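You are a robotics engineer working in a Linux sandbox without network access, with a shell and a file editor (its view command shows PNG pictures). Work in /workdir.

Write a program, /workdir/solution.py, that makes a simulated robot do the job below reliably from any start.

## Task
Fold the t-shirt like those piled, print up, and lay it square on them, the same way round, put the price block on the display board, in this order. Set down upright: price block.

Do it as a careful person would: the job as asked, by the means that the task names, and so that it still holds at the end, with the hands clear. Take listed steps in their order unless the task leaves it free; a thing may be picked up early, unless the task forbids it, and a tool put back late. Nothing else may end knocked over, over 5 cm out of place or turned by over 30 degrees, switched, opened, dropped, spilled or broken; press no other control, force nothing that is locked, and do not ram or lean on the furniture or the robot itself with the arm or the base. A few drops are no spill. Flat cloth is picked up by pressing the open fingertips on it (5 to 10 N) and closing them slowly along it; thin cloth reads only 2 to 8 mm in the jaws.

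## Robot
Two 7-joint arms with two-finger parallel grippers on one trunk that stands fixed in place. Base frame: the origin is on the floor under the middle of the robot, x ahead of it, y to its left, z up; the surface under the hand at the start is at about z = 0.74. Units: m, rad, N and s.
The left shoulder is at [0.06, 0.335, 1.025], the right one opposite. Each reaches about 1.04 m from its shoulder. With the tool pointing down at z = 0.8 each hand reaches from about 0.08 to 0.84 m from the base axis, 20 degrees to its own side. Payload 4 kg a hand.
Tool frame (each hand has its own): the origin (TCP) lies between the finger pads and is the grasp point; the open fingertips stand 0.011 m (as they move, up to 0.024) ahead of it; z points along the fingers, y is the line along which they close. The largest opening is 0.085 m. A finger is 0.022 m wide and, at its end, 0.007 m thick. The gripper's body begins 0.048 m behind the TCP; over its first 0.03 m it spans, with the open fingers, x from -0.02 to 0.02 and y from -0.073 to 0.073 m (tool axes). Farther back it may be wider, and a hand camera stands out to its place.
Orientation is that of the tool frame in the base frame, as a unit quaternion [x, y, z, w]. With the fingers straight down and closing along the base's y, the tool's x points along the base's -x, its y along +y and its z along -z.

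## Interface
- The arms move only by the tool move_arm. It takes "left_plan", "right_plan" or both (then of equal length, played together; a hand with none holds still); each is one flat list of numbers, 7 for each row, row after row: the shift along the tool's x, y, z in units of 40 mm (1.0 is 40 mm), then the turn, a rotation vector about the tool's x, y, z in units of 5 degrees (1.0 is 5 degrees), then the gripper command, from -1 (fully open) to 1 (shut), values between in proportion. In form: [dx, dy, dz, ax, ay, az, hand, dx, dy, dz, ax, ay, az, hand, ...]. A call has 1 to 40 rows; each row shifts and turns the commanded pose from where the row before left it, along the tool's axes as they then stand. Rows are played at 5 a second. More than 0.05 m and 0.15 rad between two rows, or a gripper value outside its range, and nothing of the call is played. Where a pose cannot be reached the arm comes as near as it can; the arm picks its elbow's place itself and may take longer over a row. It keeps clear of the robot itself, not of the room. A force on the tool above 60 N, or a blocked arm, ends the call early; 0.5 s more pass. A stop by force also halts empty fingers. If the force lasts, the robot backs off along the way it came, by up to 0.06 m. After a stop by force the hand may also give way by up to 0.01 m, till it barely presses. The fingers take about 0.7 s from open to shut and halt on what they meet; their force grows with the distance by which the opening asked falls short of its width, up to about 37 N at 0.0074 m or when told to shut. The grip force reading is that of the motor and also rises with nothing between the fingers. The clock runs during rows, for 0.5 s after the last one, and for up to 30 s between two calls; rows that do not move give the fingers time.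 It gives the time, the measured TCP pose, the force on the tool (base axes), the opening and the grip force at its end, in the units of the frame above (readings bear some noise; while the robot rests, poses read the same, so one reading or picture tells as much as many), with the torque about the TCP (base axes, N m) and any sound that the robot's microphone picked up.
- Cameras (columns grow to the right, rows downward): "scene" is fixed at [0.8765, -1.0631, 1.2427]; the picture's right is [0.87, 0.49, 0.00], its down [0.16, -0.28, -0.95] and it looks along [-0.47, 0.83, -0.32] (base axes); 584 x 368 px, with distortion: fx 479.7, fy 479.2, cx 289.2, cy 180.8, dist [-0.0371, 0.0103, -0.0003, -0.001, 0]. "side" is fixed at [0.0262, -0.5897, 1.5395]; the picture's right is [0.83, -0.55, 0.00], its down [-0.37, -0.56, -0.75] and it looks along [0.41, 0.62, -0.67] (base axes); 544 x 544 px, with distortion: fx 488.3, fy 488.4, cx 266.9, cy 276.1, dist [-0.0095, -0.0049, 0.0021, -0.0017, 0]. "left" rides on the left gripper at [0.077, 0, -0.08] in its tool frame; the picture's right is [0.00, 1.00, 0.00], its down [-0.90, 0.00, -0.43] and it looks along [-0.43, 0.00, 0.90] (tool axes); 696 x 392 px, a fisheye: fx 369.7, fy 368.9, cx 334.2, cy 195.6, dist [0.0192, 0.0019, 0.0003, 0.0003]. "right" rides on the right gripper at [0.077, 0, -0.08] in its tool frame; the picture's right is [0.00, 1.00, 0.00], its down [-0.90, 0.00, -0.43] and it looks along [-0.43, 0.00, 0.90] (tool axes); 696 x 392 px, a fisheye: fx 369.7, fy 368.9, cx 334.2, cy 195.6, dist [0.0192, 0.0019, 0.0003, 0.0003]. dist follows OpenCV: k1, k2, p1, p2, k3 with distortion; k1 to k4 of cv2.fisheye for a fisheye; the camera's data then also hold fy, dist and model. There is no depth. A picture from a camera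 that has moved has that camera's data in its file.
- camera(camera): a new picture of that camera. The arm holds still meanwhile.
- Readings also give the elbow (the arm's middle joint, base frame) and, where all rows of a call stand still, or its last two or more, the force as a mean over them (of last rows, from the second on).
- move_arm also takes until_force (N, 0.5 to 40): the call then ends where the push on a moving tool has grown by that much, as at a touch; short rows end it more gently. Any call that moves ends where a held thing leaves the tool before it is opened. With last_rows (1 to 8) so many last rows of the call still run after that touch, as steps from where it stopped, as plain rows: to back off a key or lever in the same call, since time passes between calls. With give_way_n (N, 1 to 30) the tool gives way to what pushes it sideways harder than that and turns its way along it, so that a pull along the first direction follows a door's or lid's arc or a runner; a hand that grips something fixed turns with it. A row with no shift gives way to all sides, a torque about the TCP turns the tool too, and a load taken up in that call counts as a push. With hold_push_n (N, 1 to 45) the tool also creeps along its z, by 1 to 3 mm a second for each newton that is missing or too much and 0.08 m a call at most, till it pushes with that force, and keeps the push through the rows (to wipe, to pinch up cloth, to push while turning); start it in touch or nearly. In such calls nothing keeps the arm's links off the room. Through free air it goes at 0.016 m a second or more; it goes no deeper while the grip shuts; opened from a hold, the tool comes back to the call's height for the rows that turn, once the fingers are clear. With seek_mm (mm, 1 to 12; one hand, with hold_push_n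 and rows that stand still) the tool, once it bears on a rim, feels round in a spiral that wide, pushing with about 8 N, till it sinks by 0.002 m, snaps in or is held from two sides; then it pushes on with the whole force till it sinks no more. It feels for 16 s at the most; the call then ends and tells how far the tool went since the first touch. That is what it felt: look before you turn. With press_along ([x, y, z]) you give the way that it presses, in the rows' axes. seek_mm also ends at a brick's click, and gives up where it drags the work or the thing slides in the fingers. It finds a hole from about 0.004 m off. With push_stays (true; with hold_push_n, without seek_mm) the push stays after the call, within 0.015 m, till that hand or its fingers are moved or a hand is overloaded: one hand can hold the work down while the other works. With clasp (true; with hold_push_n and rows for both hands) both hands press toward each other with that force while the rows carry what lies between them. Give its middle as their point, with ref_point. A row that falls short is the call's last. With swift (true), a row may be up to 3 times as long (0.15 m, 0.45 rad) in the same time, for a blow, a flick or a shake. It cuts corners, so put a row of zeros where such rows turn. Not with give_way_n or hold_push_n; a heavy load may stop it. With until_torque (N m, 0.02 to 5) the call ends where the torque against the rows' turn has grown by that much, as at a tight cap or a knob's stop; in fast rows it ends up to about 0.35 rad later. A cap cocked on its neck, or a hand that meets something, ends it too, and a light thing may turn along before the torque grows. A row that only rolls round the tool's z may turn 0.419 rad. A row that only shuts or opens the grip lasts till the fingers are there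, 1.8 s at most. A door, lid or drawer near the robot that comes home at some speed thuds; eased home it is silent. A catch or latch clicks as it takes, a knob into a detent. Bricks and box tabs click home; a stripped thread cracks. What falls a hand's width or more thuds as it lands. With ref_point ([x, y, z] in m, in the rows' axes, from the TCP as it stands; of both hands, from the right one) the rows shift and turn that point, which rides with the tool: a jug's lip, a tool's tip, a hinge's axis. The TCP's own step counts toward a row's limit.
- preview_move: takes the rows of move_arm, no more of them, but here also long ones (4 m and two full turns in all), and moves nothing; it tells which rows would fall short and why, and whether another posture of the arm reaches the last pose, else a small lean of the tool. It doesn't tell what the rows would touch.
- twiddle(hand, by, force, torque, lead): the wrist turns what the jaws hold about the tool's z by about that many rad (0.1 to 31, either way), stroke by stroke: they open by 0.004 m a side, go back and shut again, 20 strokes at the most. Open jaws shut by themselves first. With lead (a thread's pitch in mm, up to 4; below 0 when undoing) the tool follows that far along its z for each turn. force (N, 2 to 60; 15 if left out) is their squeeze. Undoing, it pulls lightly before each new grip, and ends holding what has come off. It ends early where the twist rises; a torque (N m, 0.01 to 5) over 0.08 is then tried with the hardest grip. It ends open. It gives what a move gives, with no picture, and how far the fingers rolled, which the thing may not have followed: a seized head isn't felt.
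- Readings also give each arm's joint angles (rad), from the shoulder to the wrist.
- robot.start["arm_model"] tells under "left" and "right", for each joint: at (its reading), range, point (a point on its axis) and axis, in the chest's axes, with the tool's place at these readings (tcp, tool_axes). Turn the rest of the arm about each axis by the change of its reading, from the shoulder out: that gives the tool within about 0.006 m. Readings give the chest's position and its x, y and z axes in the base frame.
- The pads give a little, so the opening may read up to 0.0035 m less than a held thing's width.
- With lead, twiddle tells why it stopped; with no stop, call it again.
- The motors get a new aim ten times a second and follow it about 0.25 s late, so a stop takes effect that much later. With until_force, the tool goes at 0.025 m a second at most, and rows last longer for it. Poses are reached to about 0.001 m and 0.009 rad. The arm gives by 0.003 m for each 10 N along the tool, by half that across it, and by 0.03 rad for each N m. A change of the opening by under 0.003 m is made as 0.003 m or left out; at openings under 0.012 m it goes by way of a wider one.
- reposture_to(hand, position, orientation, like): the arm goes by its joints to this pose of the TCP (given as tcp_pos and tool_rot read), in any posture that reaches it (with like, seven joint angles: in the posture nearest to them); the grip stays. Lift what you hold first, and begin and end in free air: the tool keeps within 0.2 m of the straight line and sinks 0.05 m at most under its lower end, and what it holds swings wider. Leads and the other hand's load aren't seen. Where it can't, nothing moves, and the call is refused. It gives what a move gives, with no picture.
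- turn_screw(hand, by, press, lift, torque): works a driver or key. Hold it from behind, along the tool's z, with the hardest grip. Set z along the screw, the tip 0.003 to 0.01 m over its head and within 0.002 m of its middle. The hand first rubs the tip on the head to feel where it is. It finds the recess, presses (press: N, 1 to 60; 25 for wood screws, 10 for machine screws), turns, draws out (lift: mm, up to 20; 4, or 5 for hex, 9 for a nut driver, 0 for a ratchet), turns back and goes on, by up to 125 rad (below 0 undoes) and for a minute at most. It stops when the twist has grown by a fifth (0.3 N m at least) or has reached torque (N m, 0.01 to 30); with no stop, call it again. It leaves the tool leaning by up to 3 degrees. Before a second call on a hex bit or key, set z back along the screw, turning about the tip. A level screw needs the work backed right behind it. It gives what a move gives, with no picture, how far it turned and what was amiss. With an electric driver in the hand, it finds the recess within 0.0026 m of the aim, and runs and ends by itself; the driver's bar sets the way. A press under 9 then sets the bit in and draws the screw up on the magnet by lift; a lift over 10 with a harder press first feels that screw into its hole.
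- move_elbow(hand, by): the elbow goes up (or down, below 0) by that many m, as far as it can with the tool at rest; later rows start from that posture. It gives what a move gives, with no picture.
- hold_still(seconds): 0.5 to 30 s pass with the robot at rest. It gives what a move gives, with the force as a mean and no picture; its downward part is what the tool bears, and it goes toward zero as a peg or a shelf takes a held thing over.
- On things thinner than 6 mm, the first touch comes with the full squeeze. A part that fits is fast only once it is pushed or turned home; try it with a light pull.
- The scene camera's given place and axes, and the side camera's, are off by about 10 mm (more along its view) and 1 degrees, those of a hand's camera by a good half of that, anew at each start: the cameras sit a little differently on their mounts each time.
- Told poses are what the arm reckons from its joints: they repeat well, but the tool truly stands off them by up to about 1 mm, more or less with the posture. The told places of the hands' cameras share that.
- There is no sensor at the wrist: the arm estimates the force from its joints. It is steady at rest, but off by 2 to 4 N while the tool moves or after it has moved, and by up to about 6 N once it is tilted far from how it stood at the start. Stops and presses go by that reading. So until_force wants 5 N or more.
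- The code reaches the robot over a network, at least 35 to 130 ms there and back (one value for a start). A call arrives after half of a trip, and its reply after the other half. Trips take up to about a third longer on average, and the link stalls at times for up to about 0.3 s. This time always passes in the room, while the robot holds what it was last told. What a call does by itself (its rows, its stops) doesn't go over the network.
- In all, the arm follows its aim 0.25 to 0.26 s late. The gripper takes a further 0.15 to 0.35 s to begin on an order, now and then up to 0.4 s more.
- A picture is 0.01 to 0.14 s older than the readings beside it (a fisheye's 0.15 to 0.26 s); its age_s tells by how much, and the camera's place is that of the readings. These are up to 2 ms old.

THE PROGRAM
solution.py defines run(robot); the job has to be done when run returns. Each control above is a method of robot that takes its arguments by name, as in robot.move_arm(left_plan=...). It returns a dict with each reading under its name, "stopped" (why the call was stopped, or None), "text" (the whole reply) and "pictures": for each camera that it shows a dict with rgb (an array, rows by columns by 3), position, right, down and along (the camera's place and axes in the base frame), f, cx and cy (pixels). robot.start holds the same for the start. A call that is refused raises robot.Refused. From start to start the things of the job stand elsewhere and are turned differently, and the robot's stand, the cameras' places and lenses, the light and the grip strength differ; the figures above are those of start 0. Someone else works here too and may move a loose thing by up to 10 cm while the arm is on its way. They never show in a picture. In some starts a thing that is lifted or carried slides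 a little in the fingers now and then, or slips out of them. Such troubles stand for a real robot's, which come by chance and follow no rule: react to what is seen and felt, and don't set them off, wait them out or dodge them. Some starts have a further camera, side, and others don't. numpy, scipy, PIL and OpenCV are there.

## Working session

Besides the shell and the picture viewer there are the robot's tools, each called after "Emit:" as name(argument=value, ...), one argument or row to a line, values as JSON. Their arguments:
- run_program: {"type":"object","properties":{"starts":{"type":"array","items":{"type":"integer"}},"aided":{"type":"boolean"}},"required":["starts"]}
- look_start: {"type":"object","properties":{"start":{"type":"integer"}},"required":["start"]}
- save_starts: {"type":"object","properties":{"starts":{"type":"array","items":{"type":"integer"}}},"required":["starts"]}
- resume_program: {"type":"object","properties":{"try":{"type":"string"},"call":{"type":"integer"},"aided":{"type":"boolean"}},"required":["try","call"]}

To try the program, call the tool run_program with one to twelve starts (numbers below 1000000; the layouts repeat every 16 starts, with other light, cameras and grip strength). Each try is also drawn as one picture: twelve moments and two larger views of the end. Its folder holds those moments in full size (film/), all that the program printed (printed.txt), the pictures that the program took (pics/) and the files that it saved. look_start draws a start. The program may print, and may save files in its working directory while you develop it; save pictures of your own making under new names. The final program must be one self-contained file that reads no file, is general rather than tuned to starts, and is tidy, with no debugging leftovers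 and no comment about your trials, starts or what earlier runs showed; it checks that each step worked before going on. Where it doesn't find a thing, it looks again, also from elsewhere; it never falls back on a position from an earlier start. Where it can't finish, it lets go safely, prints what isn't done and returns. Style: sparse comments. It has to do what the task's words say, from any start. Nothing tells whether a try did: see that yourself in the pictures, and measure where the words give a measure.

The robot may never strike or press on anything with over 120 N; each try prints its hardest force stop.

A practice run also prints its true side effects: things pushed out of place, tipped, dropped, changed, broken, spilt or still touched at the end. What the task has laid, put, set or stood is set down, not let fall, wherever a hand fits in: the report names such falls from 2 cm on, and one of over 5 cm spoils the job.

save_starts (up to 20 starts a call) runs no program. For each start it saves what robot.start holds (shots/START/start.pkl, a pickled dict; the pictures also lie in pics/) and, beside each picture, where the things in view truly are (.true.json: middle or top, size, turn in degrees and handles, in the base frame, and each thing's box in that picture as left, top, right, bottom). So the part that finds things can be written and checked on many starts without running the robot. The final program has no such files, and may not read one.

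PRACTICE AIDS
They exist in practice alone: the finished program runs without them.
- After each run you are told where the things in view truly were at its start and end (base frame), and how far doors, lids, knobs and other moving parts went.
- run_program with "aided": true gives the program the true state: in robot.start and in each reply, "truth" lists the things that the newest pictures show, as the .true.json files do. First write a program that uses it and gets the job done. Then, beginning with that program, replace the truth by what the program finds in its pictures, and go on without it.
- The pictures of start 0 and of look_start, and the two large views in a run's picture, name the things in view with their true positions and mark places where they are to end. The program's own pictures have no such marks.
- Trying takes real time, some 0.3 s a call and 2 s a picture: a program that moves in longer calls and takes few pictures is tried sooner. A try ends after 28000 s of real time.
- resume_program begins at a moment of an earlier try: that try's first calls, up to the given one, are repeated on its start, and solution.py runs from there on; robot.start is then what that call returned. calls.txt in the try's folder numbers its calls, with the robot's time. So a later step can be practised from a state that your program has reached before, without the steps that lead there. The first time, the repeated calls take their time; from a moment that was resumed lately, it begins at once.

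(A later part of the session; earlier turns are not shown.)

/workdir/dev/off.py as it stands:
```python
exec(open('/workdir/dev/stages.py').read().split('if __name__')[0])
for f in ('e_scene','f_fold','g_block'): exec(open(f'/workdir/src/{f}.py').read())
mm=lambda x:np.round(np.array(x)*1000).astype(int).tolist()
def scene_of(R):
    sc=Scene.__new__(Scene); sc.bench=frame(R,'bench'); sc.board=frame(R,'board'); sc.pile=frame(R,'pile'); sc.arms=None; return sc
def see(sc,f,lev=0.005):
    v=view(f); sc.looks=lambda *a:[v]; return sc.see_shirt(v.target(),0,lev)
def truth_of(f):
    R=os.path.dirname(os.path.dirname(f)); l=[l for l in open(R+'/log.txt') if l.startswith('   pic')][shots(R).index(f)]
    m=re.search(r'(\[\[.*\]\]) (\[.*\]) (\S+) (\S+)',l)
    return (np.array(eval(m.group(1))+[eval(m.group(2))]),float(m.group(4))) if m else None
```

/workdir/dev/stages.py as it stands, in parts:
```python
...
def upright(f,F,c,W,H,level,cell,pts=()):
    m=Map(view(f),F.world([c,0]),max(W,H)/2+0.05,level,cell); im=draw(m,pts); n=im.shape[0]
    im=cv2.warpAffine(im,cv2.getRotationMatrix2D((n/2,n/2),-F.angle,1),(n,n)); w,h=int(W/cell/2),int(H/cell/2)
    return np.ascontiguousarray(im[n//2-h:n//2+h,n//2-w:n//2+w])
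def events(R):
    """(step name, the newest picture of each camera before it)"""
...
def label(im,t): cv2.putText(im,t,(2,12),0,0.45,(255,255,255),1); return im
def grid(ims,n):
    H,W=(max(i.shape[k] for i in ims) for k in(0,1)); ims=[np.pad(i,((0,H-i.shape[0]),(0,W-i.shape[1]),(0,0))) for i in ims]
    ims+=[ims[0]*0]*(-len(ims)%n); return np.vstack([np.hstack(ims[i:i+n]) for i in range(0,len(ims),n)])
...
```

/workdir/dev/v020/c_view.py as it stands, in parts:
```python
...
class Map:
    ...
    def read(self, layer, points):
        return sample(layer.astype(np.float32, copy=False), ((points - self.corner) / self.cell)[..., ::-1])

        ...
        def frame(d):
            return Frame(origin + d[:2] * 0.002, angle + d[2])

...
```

```bash
cd /workdir && grep -v "pic " runs/021_start46/log.txt | grep -A3 ">lay_by_hem" | cut -c1-200 | sed 's/ real=[0-9]*//; s/F=\[[^]]*\]//g' | head -10; grep -v "pic " runs/021_start46/log.txt | grep -E "^(Trouble|>turn_in)" | cut -c1-140; grep -v "pic " runs/021_start50/log.txt | grep -A3 ">lay_by_hem" | cut -c1-200 | sed 's/ real=[0-9]*//; s/F=\[[^]]*\]//g';  grep -v "pic " runs/020_start44/log.txt | grep -m1 -A3 ">lay_by_hem" | cut -c1-200 | sed 's/ real=[0-9]*//; s/F=\[[^]]*\]//g'; python3 - <<'E'
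exec(open('/workdir/dev/off.py').read())
ims=[]
R=f'/workdir/runs/021_start46'; b=frame(R,'bench'); E=events(R)
for i,e in enumerate(E):
    if e[0]=='flat_frame' and i>12:
        pn=[x for x in E[i:i+6] if x[0]=='pinch']
        pts=[np.array([eval(x)[:2] for x in re.findall(r'at=(\[.*?\])',pn[0][2])])] if pn else []
        ims.append(label(upright(e[1]['right'],b,0.2,0.62,0.56,0.005,0.0017,pts+[truth_of(e[1]['right'])[0][:4,:2]]),e[2].split()[-2]))
cv2.imwrite('/tmp/m2.jpg',grid(ims,5))
E
```

```text
>lay_by_hem #17   [0.464, 0.173] -11.0 -1
pinch t=54 | l at=[0.513, 0.301, 0.0] w=2.4  o=[-3, -15, -101] | r at=[0.472, 0.084, 0.0] w=4.4  o=[3, 15, 79]
carry t=58 | l at=[0.347, 0.319, 0.47] w=2.4  o=[8, -16, -98] | r at=[0.315, 0.087, 0.47] w=2.4  o=[12, 13, 82]
carry t=63 | l at=[0.827, 0.253, 0.006] w=2.4  o=[11, -13, -98] | r at=[0.795, 0.021, 0.006] w=2.4  o=[14, 18, 82]
--
>lay_by_hem #24   [0.845, 0.1] -6.4 1
pinch t=79 | l at=[0.839, 0.239, 0.0] w=2.0  o=[16, -29, -60] | r at=[0.811, 0.029, 0.0] w=1.6  o=[14, 43, 72]
carry t=84 | l at=[0.346, 0.315, 0.47] w=2.0  o=[8, -16, -98] | r at=[0.315, 0.092, 0.47] w=1.6  o=[12, 13, 82]
carry t=89 | l at=[0.826, 0.248, 0.006] w=2.0  o=[11, -14, -98] | r at=[0.796, 0.025, 0.006] w=1.6  o=[14, 18, 82]
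--
>turn_in #47  right  [0.431, 0.205] -9.9 0.38 0.142 0.386 0.036 90 0.008 0.9
>turn_in #53  right  [0.439, 0.183] -7.6 [0.111, 0.159] 0.083 -0.008 75 0.016 0.7
>turn_in #59  left  [0.439, 0.183] -7.7 0.38 0.147 0.386 0.036 90 0.008 0.9
>turn_in #65  left  [0.439, 0.183] -7.7 [0.15, 0.211] 0.083 -0.001 75 0.016 0.7
>turn_in #71  left  [0.439, 0.183] -7.7 [0.053, 0.11] 0.083 0.079 75 0.016 0.7
>turn_in #77  left  [0.439, 0.183] -7.7 [0.066, 0.104] 0.083 0.085 75 0.016 0.7
>turn_in #83  left  [0.439, 0.183] -7.7 [0.063, 0.112] 0.083 0.077 75 0.016 0.7
Trouble in fold_side a side of the t-shirt would not stay folded
Trouble in run a side of the t-shirt would not stay folded
>lay_by_hem #15   [0.448, -0.289] 10.0 -1
pinch t=48 | l at=[0.447, -0.151, 0.0] w=1.9  o=[3, -15, -80] | r at=[0.497, -0.424, 0.0] w=2.5  o=[-3, 15, 100]
carry t=53 | l at=[0.301, -0.167, 0.47] w=1.9  o=[13, -13, -78] | r at=[0.362, -0.452, 0.47] w=2.5  o=[9, 15, 102]
carry t=58 | l at=[0.775, -0.067, 0.006] w=1.9  o=[14, -18, -78] | r at=[0.836, -0.352, 0.006] w=2.5  o=[13, 11, 102]
>lay_by_hem #16   [0.474, -0.148] 5.9 -1
pinch t=50 | l at=[0.477, -0.013, 0.0] w=2.7  o=[2, -15, -84] | r at=[0.504, -0.288, 0.0] w=2.3  o=[-2, 15, 96]
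carry t=54 | l at=[0.339, -0.01, 0.47] w=2.7  o=[12, -14, -84] | r at=[0.369, -0.299, 0.47] w=2.3  o=[8, 16, 96]
carry t=60 | l at=[0.821, 0.04, 0.006] w=2.7  o=[15, -17, -84] | r at=[0.852, -0.249, 0.006] w=2.3  o=[15, 13, 96]
```

View /tmp/m2.jpg

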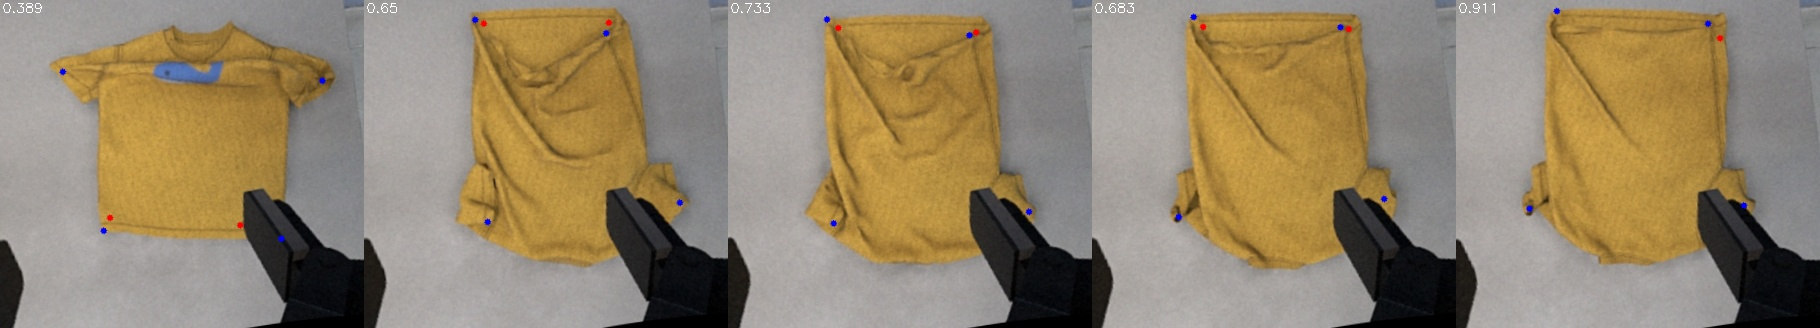

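```bash
cd /workdir && wc -l src/*.py dev/*.py && cat src/a_head.py src/b_arm.py
```

```text
    40 src/a_head.py
   205 src/b_arm.py
   195 src/c_view.py
    37 src/d_shapes.py
    94 src/e_scene.py
   317 src/f_fold.py
    89 src/g_block.py
   108 dev/core0.py
   171 dev/core1.py
    66 dev/dbg.py
    18 dev/e1.py
    14 dev/e2.py
    32 dev/e3.py
    51 dev/e4.py
    79 dev/e5.py
   295 dev/e_job_011.py
   337 dev/e_job_012.py
   301 dev/e_job_013.py
     8 dev/ed.py
    51 dev/fake.py
    13 dev/fin.py
     2 dev/ids.py
     1 dev/idtab.py
   212 dev/j1.py
   212 dev/j2.py
   246 dev/j3.py
    21 dev/lat.py
    38 dev/lib.py
    18 dev/mont.py
    11 dev/off.py
    48 dev/p1.py
    38 dev/stages.py
    21 dev/tab.py
    27 dev/tops.py
    17 dev/util.py
    42 dev/v1.py
     8 dev/var.py
    26 dev/vis0.py
  3509 total
"""Fold the t-shirt onto its pile, then stand the price block on the display board."""
from contextlib import suppress
from itertools import combinations

import cv2
import numpy as np
from scipy.ndimage import map_coordinates
from scipy.optimize import least_squares, minimize
from scipy.spatial.transform import Rotation as Rot

HANDS = ("left", "right")
SIDE = {"left": 1, "right": -1}
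OTHER = {"left": "right", "right": "left"}
SHOULDER = {h: np.array([0.06, 0.335 * SIDE[h], 1.025]) for h in HANDS}
UPPER_ARM, FOREARM = 0.4208, 0.3143
TABLE = 0.74
OPEN = 0.085


def unit(deg):
    return np.array([np.cos(np.radians(deg)), np.sin(np.radians(deg))])


def azim(v):
    return float(np.degrees(np.arctan2(v[1], v[0])))


def wrap(deg, half=180):
    return (deg + half) % (2 * half) - half


def norm(v):
    return float(np.linalg.norm(v))


def axes(deg):
    """Rows: the direction deg and the direction to its left."""
    return np.array([unit(deg), unit(deg + 90)])


# ---------------------------------------------------------------- hand poses
# A pose is [x, y, height, lean x, lean y, spin, opening]: the middle between the fingertips, the height of their
# lowest corner over the table, the way the fingers point off the vertical (degrees), the side that the camera
# is on (degrees), and the opening.

def pose(xy, z, lean=(0, 0), spin=0, opening=0):
    return np.array([xy[0], xy[1], z, lean[0], lean[1], spin, opening], float)


def alter(s, xy=None, z=None, lean=None, spin=None, opening=None, by=(0, 0), up=0):
    old = (s[:2], s[2], s[3:5], s[5], s[6])
    s = pose(*(o if n is None else n for o, n in zip(old, (xy, z, lean, spin, opening))))
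    s[:3] += [by[0], by[1], up]
    return s


def tool_axes(lean, spin):
    turn = Rot.from_rotvec([lean[1], -lean[0], 0], degrees=True) * Rot.from_euler("z", spin, degrees=True)
    return turn.as_matrix() * [1, -1, -1]


def tip_offset(tool, opening):
    """From the TCP to the point that a pose gives."""
    ahead = 0.024 - 0.057 * (1 - np.sqrt(1 - ((opening / 2 - 0.005) / 0.057) ** 2))
    drop = abs(tool[2, 0]) * 0.011 + abs(tool[2, 1]) * (opening / 2 + 0.007)
    return tool[:, 2] * ahead - [0, 0, drop + TABLE]


def tcp_of(s):
    tool = tool_axes(s[3:5], s[5])
    return s[:3] - tip_offset(tool, s[6]), tool


def joints_of(hand, tcp, tool):
    """Where the elbow, when it is up, and the wrist are, from the shoulder."""
    wrist = tcp - 0.31 * tool[:, 2] - SHOULDER[hand]
    span = norm(wrist)
    out = wrist / span
    up = np.array([0, 0, 1.0]) - out[2] * out
    dip = np.arccos(np.clip((span ** 2 + FOREARM ** 2 - UPPER_ARM ** 2) / (2 * span * FOREARM), -1, 1))
    return wrist - FOREARM * (np.cos(dip) * out - np.sin(dip) * up / norm(up)), wrist


def strain(hand, s):
    """How far the arm is overstretched, and how far it is cramped (in reach: both 0 or less)."""
    tcp, tool = tcp_of(s)
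    elbow, wrist = joints_of(hand, tcp, tool)
    span = norm(wrist)
    bend = np.arccos(np.clip((wrist - elbow) @ tool[:, 2] / FOREARM, -1, 1)) if span > 0.4 else 0
    return max(span - 0.705, 0.2 * (bend - 1.88)), 0.32 - span


def fit(hand, s):
    """The pose, leant outward or inward just as far as the arm's reach asks, and drawn in if that won't do."""
    far, cramped = strain(hand, s)
    if max(far, cramped) <= 0:
        return s
    out = s[:3] + [0, 0, TABLE] - SHOULDER[hand]
    if far > 0:
        which, utmost = 0, unit(azim(out)) * azim([-out[2], norm(out[:2])])
    else:
        which, utmost = 1, s[3:5] - 70 * unit(azim(out))
    low, high = s[3:5], utmost
    for _ in range(9):
        middle = (low + high) / 2
        if strain(hand, alter(s, lean=middle))[which] > 0:
            low = middle
        else:
            high = middle
    s = alter(s, lean=high)
    return alter(s, by=-unit(azim(out)) * max(strain(hand, s)[0] - 0.015, 0))


def level_pose(hand, xy, z, closing, opening, lean=(0, 0), spin_near=None):
    """The pose in reach, with both fingertips level, that is nearest to the closing line and the lean asked."""
    near = azim(xy - SHOULDER[hand][:2]) if spin_near is None else spin_near
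    spin = near + wrap(closing + 90 - near, 90)
    pitch = np.dot(lean, unit(spin))
    options = sorted(((t, p) for t in range(-60, 61, 6) for p in range(-60, 61, 3)),
                     key=lambda o: o[0] ** 2 + 0.5 * (o[1] - pitch) ** 2)
    for turn, p in options:
        s = pose(xy, z, p * unit(spin + turn), spin + turn, opening)
        wrist = SHOULDER[hand] + joints_of(hand, *tcp_of(s))[1]
        if max(strain(hand, s)) <= 0 and norm((wrist - SHOULDER[OTHER[hand]])[:2]) > 0.24:
            return s
    return fit(hand, pose(xy, z, lean, spin, opening))


class Trouble(Exception):
    """A step did not work."""


class Arms:
    def __init__(self, robot):
        self.robot = robot
        self.reading = robot.start
        self.aim, self.at = {}, {}
        for h in HANDS:
            self.take_stock(h, min(self.width(h), OPEN))

    def tcp(self, hand):
        return np.array(self.reading[hand + "_tcp_pos"], float), Rot.from_quat(self.reading[hand + "_tool_rot"]).as_matrix()

    def width(self, hand):
        return self.reading[hand + "_gripper_width"]

    def force(self, hand):
        return np.array(self.reading[hand + "_ft_force"], float)

    def take_stock(self, hand, opening):
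        tcp, tool = self.aim[hand] = self.tcp(hand)
        lean = np.degrees(np.arccos(np.clip(-tool[2, 2], -1, 1))) * unit(azim(tool[:, 2]))
        spin = azim((tool_axes(lean, 0) * [1, -1, -1]).T @ tool[:, 0])
        near = azim(tcp - SHOULDER[hand]) - SIDE[hand] * np.degrees(self.reading[hand + "_joint angles"][6])
        if hand in self.at:
            near = self.at[hand][5]
        tip = tcp + tip_offset(tool, opening)
        self.at[hand] = pose(tip, tip[2], lean, near + wrap(spin - near), opening)

    def holds(self, hand):
        return self.at[hand][6] == 0 and self.width(hand) > 0.001

    def play(self, tracks, **options):
        """Plays one pose a row for each hand. False if the robot stopped or fell short."""
        for first in range(0, len(next(iter(tracks.values()))), 40):
            plans = {}
            for h, track in tracks.items():
                rows = []
                for s in track[first:first + 40]:
                    (p, tool), (q, turned) = self.aim[h], tcp_of(s)
                    turn = Rot.from_matrix(tool.T @ turned).as_rotvec(degrees=True)
                    rows += [*(tool.T @ (q - p) / 0.04), *(turn / 5), np.clip(1 - 2 * s[6] / OPEN, -1, 1)]
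                    self.aim[h], self.at[h] = (q, turned), s
                plans[h + "_plan"] = [float(v) for v in rows]
            self.reading = self.robot.move_arm(**plans, **options)
            cut_short = self.reading["stopped"] or "out of reach" in self.reading["text"]
            if cut_short or any(norm(self.tcp(h)[0] - self.aim[h][0]) > 0.02 for h in tracks):
                for h, track in tracks.items():
                    self.take_stock(h, min((s[6] for s in track), key=lambda o: abs(o - self.width(h))))
                return False
        return True

    def rows(self, ways, step, limit):
        tracks = {h: [self.at[h]] for h in ways}
        for k in range(max(len(way) for way in ways.values())):
            ends = {h: (tracks[h][-1], fit(h, way[min(k, len(way) - 1)])) for h, way in ways.items()}
            n = 1 + int(max(max(norm(b[:3] - a[:3]) / step, norm(b[3:6] - a[3:6]) / (8 * limit)) for a, b in ends.values()))
            for n in range(n, n + 60):
                legs = {h: [a + (b - a) * t for t in np.linspace(0, 1, n + 1)] for h, (a, b) in ends.items()}
                for h, leg in legs.items():
                    slack = leg[0] - fit(h, leg[0])
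                    legs[h] = [fit(h, s) + slack * (1 - i / n) for i, s in enumerate(leg)]
                frames = [[tcp_of(s) for s in leg] for leg in legs.values()]
                if all(norm(p - q) < 0.05 * limit and Rot.from_matrix(a.T @ b).magnitude() < 0.15 * limit
                       for leg in frames for (p, a), (q, b) in zip(leg, leg[1:])):
                    break
            for h in ways:
                tracks[h] += legs[h][1:]
        return {h: track[1:] for h, track in tracks.items()}

    def go(self, ways, step=0.045, **options):
        """ways: for each hand its poses in turn. step: metres a row."""
        for _ in range(4):
            tracks = self.rows(ways, step, 2.4 if options.get("swift") else 0.98)
            if self.play(tracks, **options):
                return
            if "out of reach" not in self.reading["text"]:
                break
            done = sum(np.linalg.norm((np.array(t) - self.at[h])[:, :3], axis=1) for h, t in tracks.items()).argmin()
            ways = {h: track[done:] for h, track in tracks.items()}
            self.raise_elbows(0.01)
        raise Trouble(self.reading["stopped"] or "a hand did not get there")

    def hurry(self, ways):
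        self.go(ways, 0.08, swift=True)

    def together(self, *stops, step=0.045):
        """Each stop gives a pose for each hand. Where one hand has to fall short, the other does so too."""
        short = [max((fit(h, s)[:2] - s[:2] for h, s in stop.items()), key=norm) for stop in stops]
        self.go({h: [alter(stop[h], by=by) for stop, by in zip(stops, short)] for h in stops[0]}, step)

    def feel(self, hand, s, force):
        """Moves toward the pose till something is touched. False if nothing was."""
        return not self.play(self.rows({hand: [s]}, 0.003, 0.98), until_force=force)

    def raise_elbows(self, allowed=0.04):
        for h in HANDS:
            sag = SHOULDER[h][2] + joints_of(h, *self.aim[h])[0][2] - self.reading[h + "_elbow"][2]
            if sag > allowed:
                with suppress(self.robot.Refused):
                    self.reading = self.robot.move_elbow(hand=h, by=float(min(sag - 0.003, 0.2)))

    def untwist(self):
        """Brings an arm that has wound itself up back to the plain posture."""
        for h in HANDS:
            q = self.reading[h + "_joint angles"]
            if min(q[1], q[5]) < 0 or max(abs(q[0]), abs(q[2]), abs(q[4])) > 1.5:
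                tcp, tool = self.aim[h]
                with suppress(self.robot.Refused):
                    self.reading = self.robot.reposture_to(
                        hand=h, position=tcp.tolist(), orientation=Rot.from_matrix(tool).as_quat().tolist(),
                        like=[0, 0.6, -0.4, 1.6, 0.25, 1.0, 0])
                    self.take_stock(h, self.at[h][6])
```

```bash
cd /workdir && cat src/f_fold.py
```

```text
# ---------------------------------------------------------------- folding

def facing(frame, hand, place, z, forward=0, inward=25, spin=90):
    """The pose of one of two hands that hold an edge between them."""
    lean = forward * frame.ahead - SIDE[hand] * inward * frame.left
    return pose(frame.world(place), z, lean, frame.angle - SIDE[hand] * spin)


def swing(s, to, top, end, lean):
    """The poses that carry a pinched edge over in an arc."""
    return [alter(s, by=((1 - np.cos(np.pi * t)) / 4 + t / 2) * (to - s[:2]), z=top * np.sin(np.pi * t) + end * t,
                  lean=s[3:5] + (lean - s[3:5]) * t, opening=0) for t in np.arange(1, 7) / 6]


def pinned(s, inside):
    """The poses that shut the fingers while the one nearer to the place inside stays put."""
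    line = unit(s[5] + 90)
    line *= np.sign(line @ (inside - s[:2]))
    openings = [*np.linspace(s[6], 0.014, 7), 0, 0, 0]
    return [alter(s, by=line * (s[6] - max(was, 0.008)) / 2, opening=now) for was, now in zip(openings, openings[1:])]


def shows_print(shirt):
    return (shirt.mask & shirt.map.print).sum() * shirt.map.cell ** 2 > 0.001


def side_reach(shirt, body, side, start, end):
    """How far the cloth reaches to one side between two distances from the neck."""
    along, across = body.own(shirt.outline).T
    return (side * across[(along > start) & (along < end)]).max(initial=0)


def hem_frame(shirt, bench, end):
    """The frame of a hem at the shirt's near (-1) or far (1) end, how well it fits there, and that end."""
    reach = (farthest(shirt.outline, end * bench.ahead) - shirt.middle) @ bench.ahead
    return *shirt.match(HEM * [end, 1], Frame(shirt.middle + reach * bench.ahead, bench.angle)), end


def flat_frame(shirt, bench):
    """The spread shirt's frame, from the back of the neck to the middle of the hem, and how well its cut fits."""
    rough, share = shirt.match(BODY, Frame(shirt.middle - 0.19 * bench.ahead, bench.angle))
    if share < 0.6:
        return rough, share
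    outline = rough.own(shirt.outline)
    tips = [farthest(outline[abs(outline[:, 1] - side * 0.065) < 0.04], [-1, side * 0.15]) for side in (1, -1)]
    hem = [farthest(outline, [1, side]) for side in (1, -1)]
    neck = np.mean(tips, 0) + [0.008, 0]
    return Frame(rough.world(neck), rough.angle + azim(np.mean(hem, 0) - neck)), share


def strip_frame(shirt, body):
    """The frame of the chest: from the back of the neck down the middle between the folded sides."""
    stations = np.arange(0.06, 0.23, 0.02)
    middles = [sum(side * side_reach(shirt, body, side, s - 0.01, s + 0.01) for side in (1, -1)) / 2 for s in stations]
    slope, offset = np.polyfit(stations, middles, 1)
    return at_neck(shirt, Frame(body.world([0, offset]), body.angle + np.degrees(slope)))


def at_neck(shirt, frame):
    """The frame, slid along itself to the back of the neck."""
    outline = frame.own(shirt.outline)
    top = np.mean([outline[outline[:, 1] * side > 0.02, 0].min(initial=LENGTH) for side in (1, -1)])
    return Frame(frame.world([top + 0.008, 0]), frame.angle)


class Folding:
    def __init__(self, scene):
        self.scene, self.arms = scene, scene.arms

    def see(self, along=0.18, height=0.56, level=0.008):
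        return self.scene.see_shirt(self.scene.bench.world([along, 0]), height, level)

    def approach(self, spots):
        self.arms.hurry({h: [alter(spots[h], up=0.1) if h in spots else self.scene.parked(h)] for h in HANDS})

    def pinch(self, spots, inside, pinning=False):
        """Pinches up the cloth at the poses; after a miss, a little farther toward the place inside."""
        a = self.arms
        a.raise_elbows()
        for _ in range(3):
            a.go({h: [alter(s, up=0.04), alter(s, up=0.012), s, s] + (pinned(s, inside) if pinning else [alter(s, opening=0)] * 2)
                  for h, s in spots.items()})
            missed = {h: s for h, s in spots.items() if not a.holds(h)}
            if not missed:
                return
            a.go({h: [alter(a.at[h], up=0.02), alter(s, up=0.04)] for h, s in missed.items()})
            spots = {h: alter(s, by=0.006 * unit(azim(inside - s[:2]))) for h, s in missed.items()}
        raise Trouble("the fingers caught no cloth")

    def carry(self, *stops, step=0.045):
        self.arms.together(*stops, step=step)
        if not all(self.arms.holds(h) for h in stops[0]):
            raise Trouble("the cloth slipped from the fingers")

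    def let_go(self, wipes, opening=0.025, rise=0.003):
        """Opens the fingers and wipes the pinched edge flat on the way out."""
        ways = {}
        for h, wipe in wipes.items():
            s = alter(self.arms.at[h], opening=opening)
            ways[h] = [s, s, s, alter(s, by=wipe, up=rise), alter(s, by=wipe * (1 + 0.02 / (norm(wipe) + 1e-6)), up=0.07)]
        self.arms.go(ways)

    def is_edge(self, hand, place):
        """Whether the hand's camera still shows the cloth's edge at the place."""
        chart = Map(self.scene.view(hand), place, 0.025, 0.004)
        return 0.1 < chart.cloth.mean() < 0.9

    def lay_by_cuffs(self, heap):
        """Hangs the shirt from the two corners that lie farthest apart and lays it out away from the robot."""
        a, bench = self.arms, self.scene.bench
        cuffs = max(combinations(heap.corners(), 2), key=lambda c: norm(c[0][0] - c[1][0]))
        cuffs = dict(zip(HANDS, sorted((Frame(*c[:2]) for c in cuffs), key=lambda c: -c.origin[1])))
        spots = {h: level_pose(h, c.world([0.012, -0.006]), 0, c.angle + 90, 0.03) for h, c in cuffs.items()}
        a.hurry({"right": [alter(spots["right"], z=0.16, by=[0.02, -0.1], opening=OPEN)]})
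        a.raise_elbows(0.015)
        a.hurry({"left": [alter(spots["left"], z=0.16, by=[0, 0.15]), alter(spots["left"], z=0.07, by=[0, 0.03])]})
        self.pinch({"left": spots["left"]}, heap.middle)
        self.is_edge("right", spots["right"][:2])
        self.pinch({"right": spots["right"]}, heap.middle)

        def stop(along, z, half=0.225, forward=0):
            return {h: facing(bench, h, [along, side * half], z, forward, 15, 92 - 8 * side) for h, side in SIDE.items()}

        up = {"left": alter(a.at["left"], z=0.11, by=[0, 0.08]), "right": alter(a.at["right"], z=0.13)}
        self.carry(up, stop(0.12, 0.38, 0.205), stop(0.0, 0.41, forward=10), *[stop(-0.03, 0.41, forward=10)] * 2)
        a.raise_elbows()
        self.carry(stop(-0.02, 0.36, forward=10), stop(0.06, 0.28), stop(0.25, 0.1), stop(0.36, 0.012), step=0.035)
        self.let_go({h: 0.015 * bench.ahead for h in HANDS}, 0.03)

    def lay_by_hem(self, shirt, hem, end):
        """Hangs the shirt from its hem, which lies at its near (-1) or far (1) end, and lays it out, neck first."""
        a, bench = self.arms, self.scene.bench
        outline = hem.own(shirt.outline)
        spots = {h: level_pose(h, hem.world(farthest(outline, [end, side]) - [end * 0.007, side * 0.012]), 0, hem.angle,
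                               0.034, -side * 15 * hem.left, -75 * side) for h, side in SIDE.items()}
        self.approach(spots)
        self.pinch(spots, shirt.middle, P["pin"] > 0)
        half = norm(a.at["left"][:2] - a.at["right"][:2]) / 2 + 0.007

        def stop(along, z, forward=0):
            return {h: facing(bench, h, [along, side * half], z, forward, 15) for h, side in SIDE.items()}

        up = {h: alter(a.at[h], z=0.06, by=-end * 0.015 * hem.ahead + side * 0.007 * hem.left) for h, side in SIDE.items()}
        self.carry(up, stop(0.2 + 0.08 * end, 0.27), stop(0.14, 0.47, 10), stop(-0.06, 0.47, 10))
        a.raise_elbows()
        self.carry(stop(-0.05, 0.42, 10), stop(0.08, 0.28), stop(0.28, 0.09), stop(0.38, 0.03), stop(0.425, 0.006))
        self.let_go({h: 0.03 * bench.ahead for h in HANDS})

    def spread(self, shirt):
        """Lays the shirt out flat, print down, its neck toward the robot."""
        bench = self.scene.bench
        for attempt in range(8):
            body, share = flat_frame(shirt, bench)
            sleeves = min(side_reach(shirt, body, side, 0, 0.22) for side in (1, -1))
            if not shows_print(shirt) and share > 0.9 - 0.025 * attempt and sleeves > 0.215 - 0.01 * attempt:
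                return shirt, body
            hem, share, end = max((hem_frame(shirt, bench, end) for end in (-1, 1)), key=lambda found: found[1])
            if share > 0.6:
                self.lay_by_hem(shirt, hem, end)
            else:
                self.lay_by_cuffs(shirt)
            shirt = self.see(level=0.005)
        raise Trouble("the t-shirt would not lie flat")

    def turn_in(self, hand, shirt, body, spot, to, closing, end, arc):
        """Carries a spot of the hand's side of the shirt over to another; both are (from the neck, outward)."""
        side, out = SIDE[hand], SIDE[hand] * body.left
        s = level_pose(hand, body.world(np.multiply(spot, [1, side])), 0, body.angle + side * closing, 0.032, spin_near=0)
        self.approach({hand: s})
        self.pinch({hand: s}, shirt.middle)
        top = arc * max(spot[1] - to[1], 0.11) / 2
        self.carry(*({hand: w} for w in swing(s, body.world(np.multiply(to, [1, side])), top, end, 35 * out)))
        self.let_go({hand: -0.02 * out})

    def fold_side(self, hand, shirt, body):
        side, half = SIDE[hand], PILE_SIZE[1] / 2
        span = side_reach(shirt, body, side, 0, 0.22)
        for attempt in range(5):
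            outline = body.own(shirt.outline) * [1, side]
            skirt, sleeve = side_reach(shirt, body, side, 0.27, 0.5), side_reach(shirt, body, side, 0, 0.27)
            if attempt == 0:
                edge = side_reach(shirt, body, side, P["sx"] - 0.01, P["sx"] + 0.01)
                self.turn_in(hand, shirt, body, [P["sx"], edge - 0.01], [P["sx"] + 0.006, P["to"]], 90, 0.008, 0.9)
            elif sleeve > half + 0.022:
                cuff = farthest(outline[outline[:, 0] < 0.27], unit(100))
                reach = span if attempt <= 1 else cuff[1]
                self.turn_in(hand, shirt, body, cuff - [-0.002, 0.013], [P["cx"], 2 * P["half"] + 0.018 - reach], 75, 0.016, 0.7)
            elif skirt > half + 0.022:
                bulge = farthest(outline[outline[:, 0] > 0.27], unit(90))
                self.turn_in(hand, shirt, body, bulge - [0, 0.01], [bulge[0], 2 * half - bulge[1]], 90, 0.01, 0.9)
            else:
                return shirt, body
            shirt = self.see()
            if hand == "right":
                body, _ = shirt.match(BODY[BODY[:, 1] > -0.07], body, range(-8, 9, 4))
        raise Trouble("a side of the t-shirt would not stay folded")

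    def fold_in_half(self, shirt, body):
        a = self.arms
        outline = body.own(shirt.outline)
        spots = {h: level_pose(h, body.world(farthest(outline, [1, side]) - [0.008, side * 0.016]), 0, body.angle, 0.036,
                               -side * 25 * body.left, -80 * side) for h, side in SIDE.items()}
        self.approach(spots)
        self.pinch(spots, shirt.middle, True)
        half = norm(a.at["left"][:2] - a.at["right"][:2]) / 2 + 0.003
        extra = {h: body.own(a.at[h][:2])[0] - 0.398 for h in HANDS}

        def stop(along, z, forward=0):
            return {h: facing(body, h, [along + extra[h] * (along - 0.22) / 0.19, side * half], z, forward)
                    for h, side in SIDE.items()}

        self.carry({h: alter(a.at[h], z=0.05, by=-0.02 * body.ahead) for h in HANDS}, stop(0.33, 0.12), stop(0.22, 0.15))
        a.raise_elbows()
        self.carry(stop(0.11, 0.12, 5), stop(P["hx"] + 0.025, 0.065, 10), stop(P["hx"], 0.018, 15))
        self.let_go({h: np.zeros(2) for h in HANDS}, 0.035)

    def see_collar(self, view):
        """Where the neck of the topmost shirt lies on the pile."""
        pile = self.scene.pile
        chart = Map(view, pile.world([0.07, 0]), 0.14, PILE_TOP + 0.015)
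        collar, strength = chart.search(chart.seams(), COLLAR, pile.angle + np.arange(168, 193, 4), pile.world([0.1, 0]), 0.05)
        return pile.own(collar.origin), strength

    def lay_on_pile(self, shirt, body):
        """Hangs the packet from its fold and draws it, collar last, over the pile's far edge, which turns it print up."""
        a, pile = self.arms, self.scene.pile
        body = at_neck(shirt, body)
        outline = body.own(shirt.outline)
        fold = outline[outline[:, 0] > outline[:, 0].max() - 0.05]
        across = {h: side * ((side * fold[:, 1]).max() - 0.02) for h, side in SIDE.items()}
        if P["one"]:
            across = {"left": sum(across.values()) / 2}
        spots = {}
        for h, y in across.items():
            edge = fold[abs(fold[:, 1] - y) < 0.01, 0].max()
            spots[h] = level_pose(h, body.world([edge + 0.009 - P["w"] / 2, y]), 0, body.angle, P["w"], -SIDE[h] * 25 * body.left, -80 * SIDE[h])
        self.approach(spots)
        self.pinch(spots, body.origin, pinning=True)
        grip = {h: body.own(a.at[h][:2]) for h in spots}
        hang, middle = np.mean(list(grip.values()), 0)
        goal = Frame(pile.world([0.004 - hang / 2 + (P["w"] - 0.014) / 2 - 0.007, middle / 2]), pile.angle)

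        def lifted(along, z):
            return {h: facing(body, h, [along, y], z + x - hang) for h, (x, y) in grip.items()}

        def stop(along, z, forward=20):
            steep = min(z / hang, 1)
            return {h: facing(goal, h, [along - (x - hang) * np.sqrt(1 - steep ** 2), y - middle],
                              PILE_TOP + z + (x - hang) * steep, forward) for h, (x, y) in grip.items()}

        self.carry({h: alter(a.at[h], z=0.07, by=-0.02 * body.ahead) for h in grip},
                   lifted(0.12, 0.17), lifted(0.06, 0.24), lifted(0.06, 0.3))
        a.raise_elbows()
        self.carry(stop(hang + 0.06, hang + 0.06), *[stop(hang + 0.06, hang + 0.03)] * 2)
        self.scene.robot.camera(camera="scene")
        self.carry(stop(hang + 0.06, hang - 0.035), stop(hang + 0.03, hang - 0.06), stop(hang - 0.03, 0.1), stop(0.09, 0.07),
                   stop(0.012, 0.04, 10), step=0.03)
        for h in grip:
            self.see_collar(self.scene.view(h))
        self.carry(stop(0, 0.012, 35), step=0.03)
        ways = {}
        for h in grip:
            s = alter(a.at[h], opening=0.04)
            front = s[2] + 0.047 * max(tool_axes(s[3:5], s[5])[:2, 2] @ pile.ahead, 0)
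            ways[h] = [s, s, s] + [alter(s, by=-back * pile.ahead, up=max(PILE_TOP + z - front, 0))
                                   for back, z in ((0.008, P["rz"]), (0.05, P["rz"] + 0.008), (0.06, 0.12))]
        a.go(ways, 0.02)
        a.go({h: [alter(a.at[h], z=0.22, by=[0.05, 0.04 * SIDE[h]], lean=(0, -20 * SIDE[h]))] for h in grip})

    def lay_as_loop(self, shirt, body):
        """Hangs the packet from its open end and lays it, fold first, away from the robot, which turns it print up."""
        a, pile = self.arms, self.scene.pile
        outline = body.own(shirt.outline)
        half, spots = 0.072, {}
        for h, side in SIDE.items():
            first = min(outline[abs(outline[:, 1] - side * half) < 0.012, 0].min(), 0) - 0.009
            spots[h] = level_pose(h, body.world([(first + P["d"]) / 2, side * half]), 0, body.angle, P["d"] - first,
                                  -side * 25 * body.left, -80 * side)
        self.approach(spots)
        self.pinch(spots, shirt.middle, True)
        self.scene.view("left")
        goal = Frame(pile.world([0.097 - P["d"], 0]), pile.angle)

        def stop(frame, along, z, forward=0):
            return {h: facing(frame, h, [along, side * (half + 0.002)], z, forward) for h, side in SIDE.items()}

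        self.carry({h: alter(a.at[h], z=0.07, by=0.015 * body.ahead) for h in HANDS},
                   stop(body, 0.11, 0.16), stop(body, 0.14, 0.23), stop(body, 0.14, 0.29))
        a.raise_elbows()
        self.carry(stop(goal, -0.19, 0.29), *[stop(goal, -0.19, 0.25)] * 3)
        self.scene.robot.camera(camera="scene")
        self.carry(*(stop(goal, along, PILE_TOP + z, forward) for along, z, forward in
                     ((-0.175, 0.17, 0), (-0.12, 0.145, 0), (-0.055, 0.1, -10), (-0.012, 0.045, -20), (0, 0.01, -30))), step=0.03)
        self.scene.view("left")
        ways = {}
        for h in HANDS:
            s = alter(a.at[h], opening=P["o"])
            rear = s[2] + (P["o"] + 0.007) * max(-tool_axes(s[3:5], s[5])[:2, 2] @ pile.ahead, 0)
            ways[h] = [s, s, s] + [alter(s, by=(on + P["o"] / 2) * pile.ahead, up=max(PILE_TOP + z - rear, 0))
                                   for on, z in ((-0.01, P["rz"]), (0.035, P["rz"]), (0.035, 0.12))]
        a.together(*({h: ways[h][i] for h in HANDS} for i in range(6)), step=0.02)
        a.go({h: [alter(a.at[h], z=0.22, by=[-0.05, 0.04 * side], lean=(0, -20 * side))] for h, side in SIDE.items()})

    def run(self):
        scene = self.scene
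        shirt, body = self.spread(scene.see_shirt(scene.survey(), 0.34, 0.004))
        for hand in ("right", "left"):
            shirt, body = self.fold_side(hand, shirt, body)
        body = strip_frame(shirt, body)
        self.fold_in_half(shirt, body)
        scene.see_pile(scene.pile.origin)
        shirt = self.see(0.13, 0.4, 0.012)
        self.lay_as_loop(shirt, body)
        self.see_collar(scene.look("left", scene.pile.origin, 0.45))
        scene.robot.camera(camera="scene")
```

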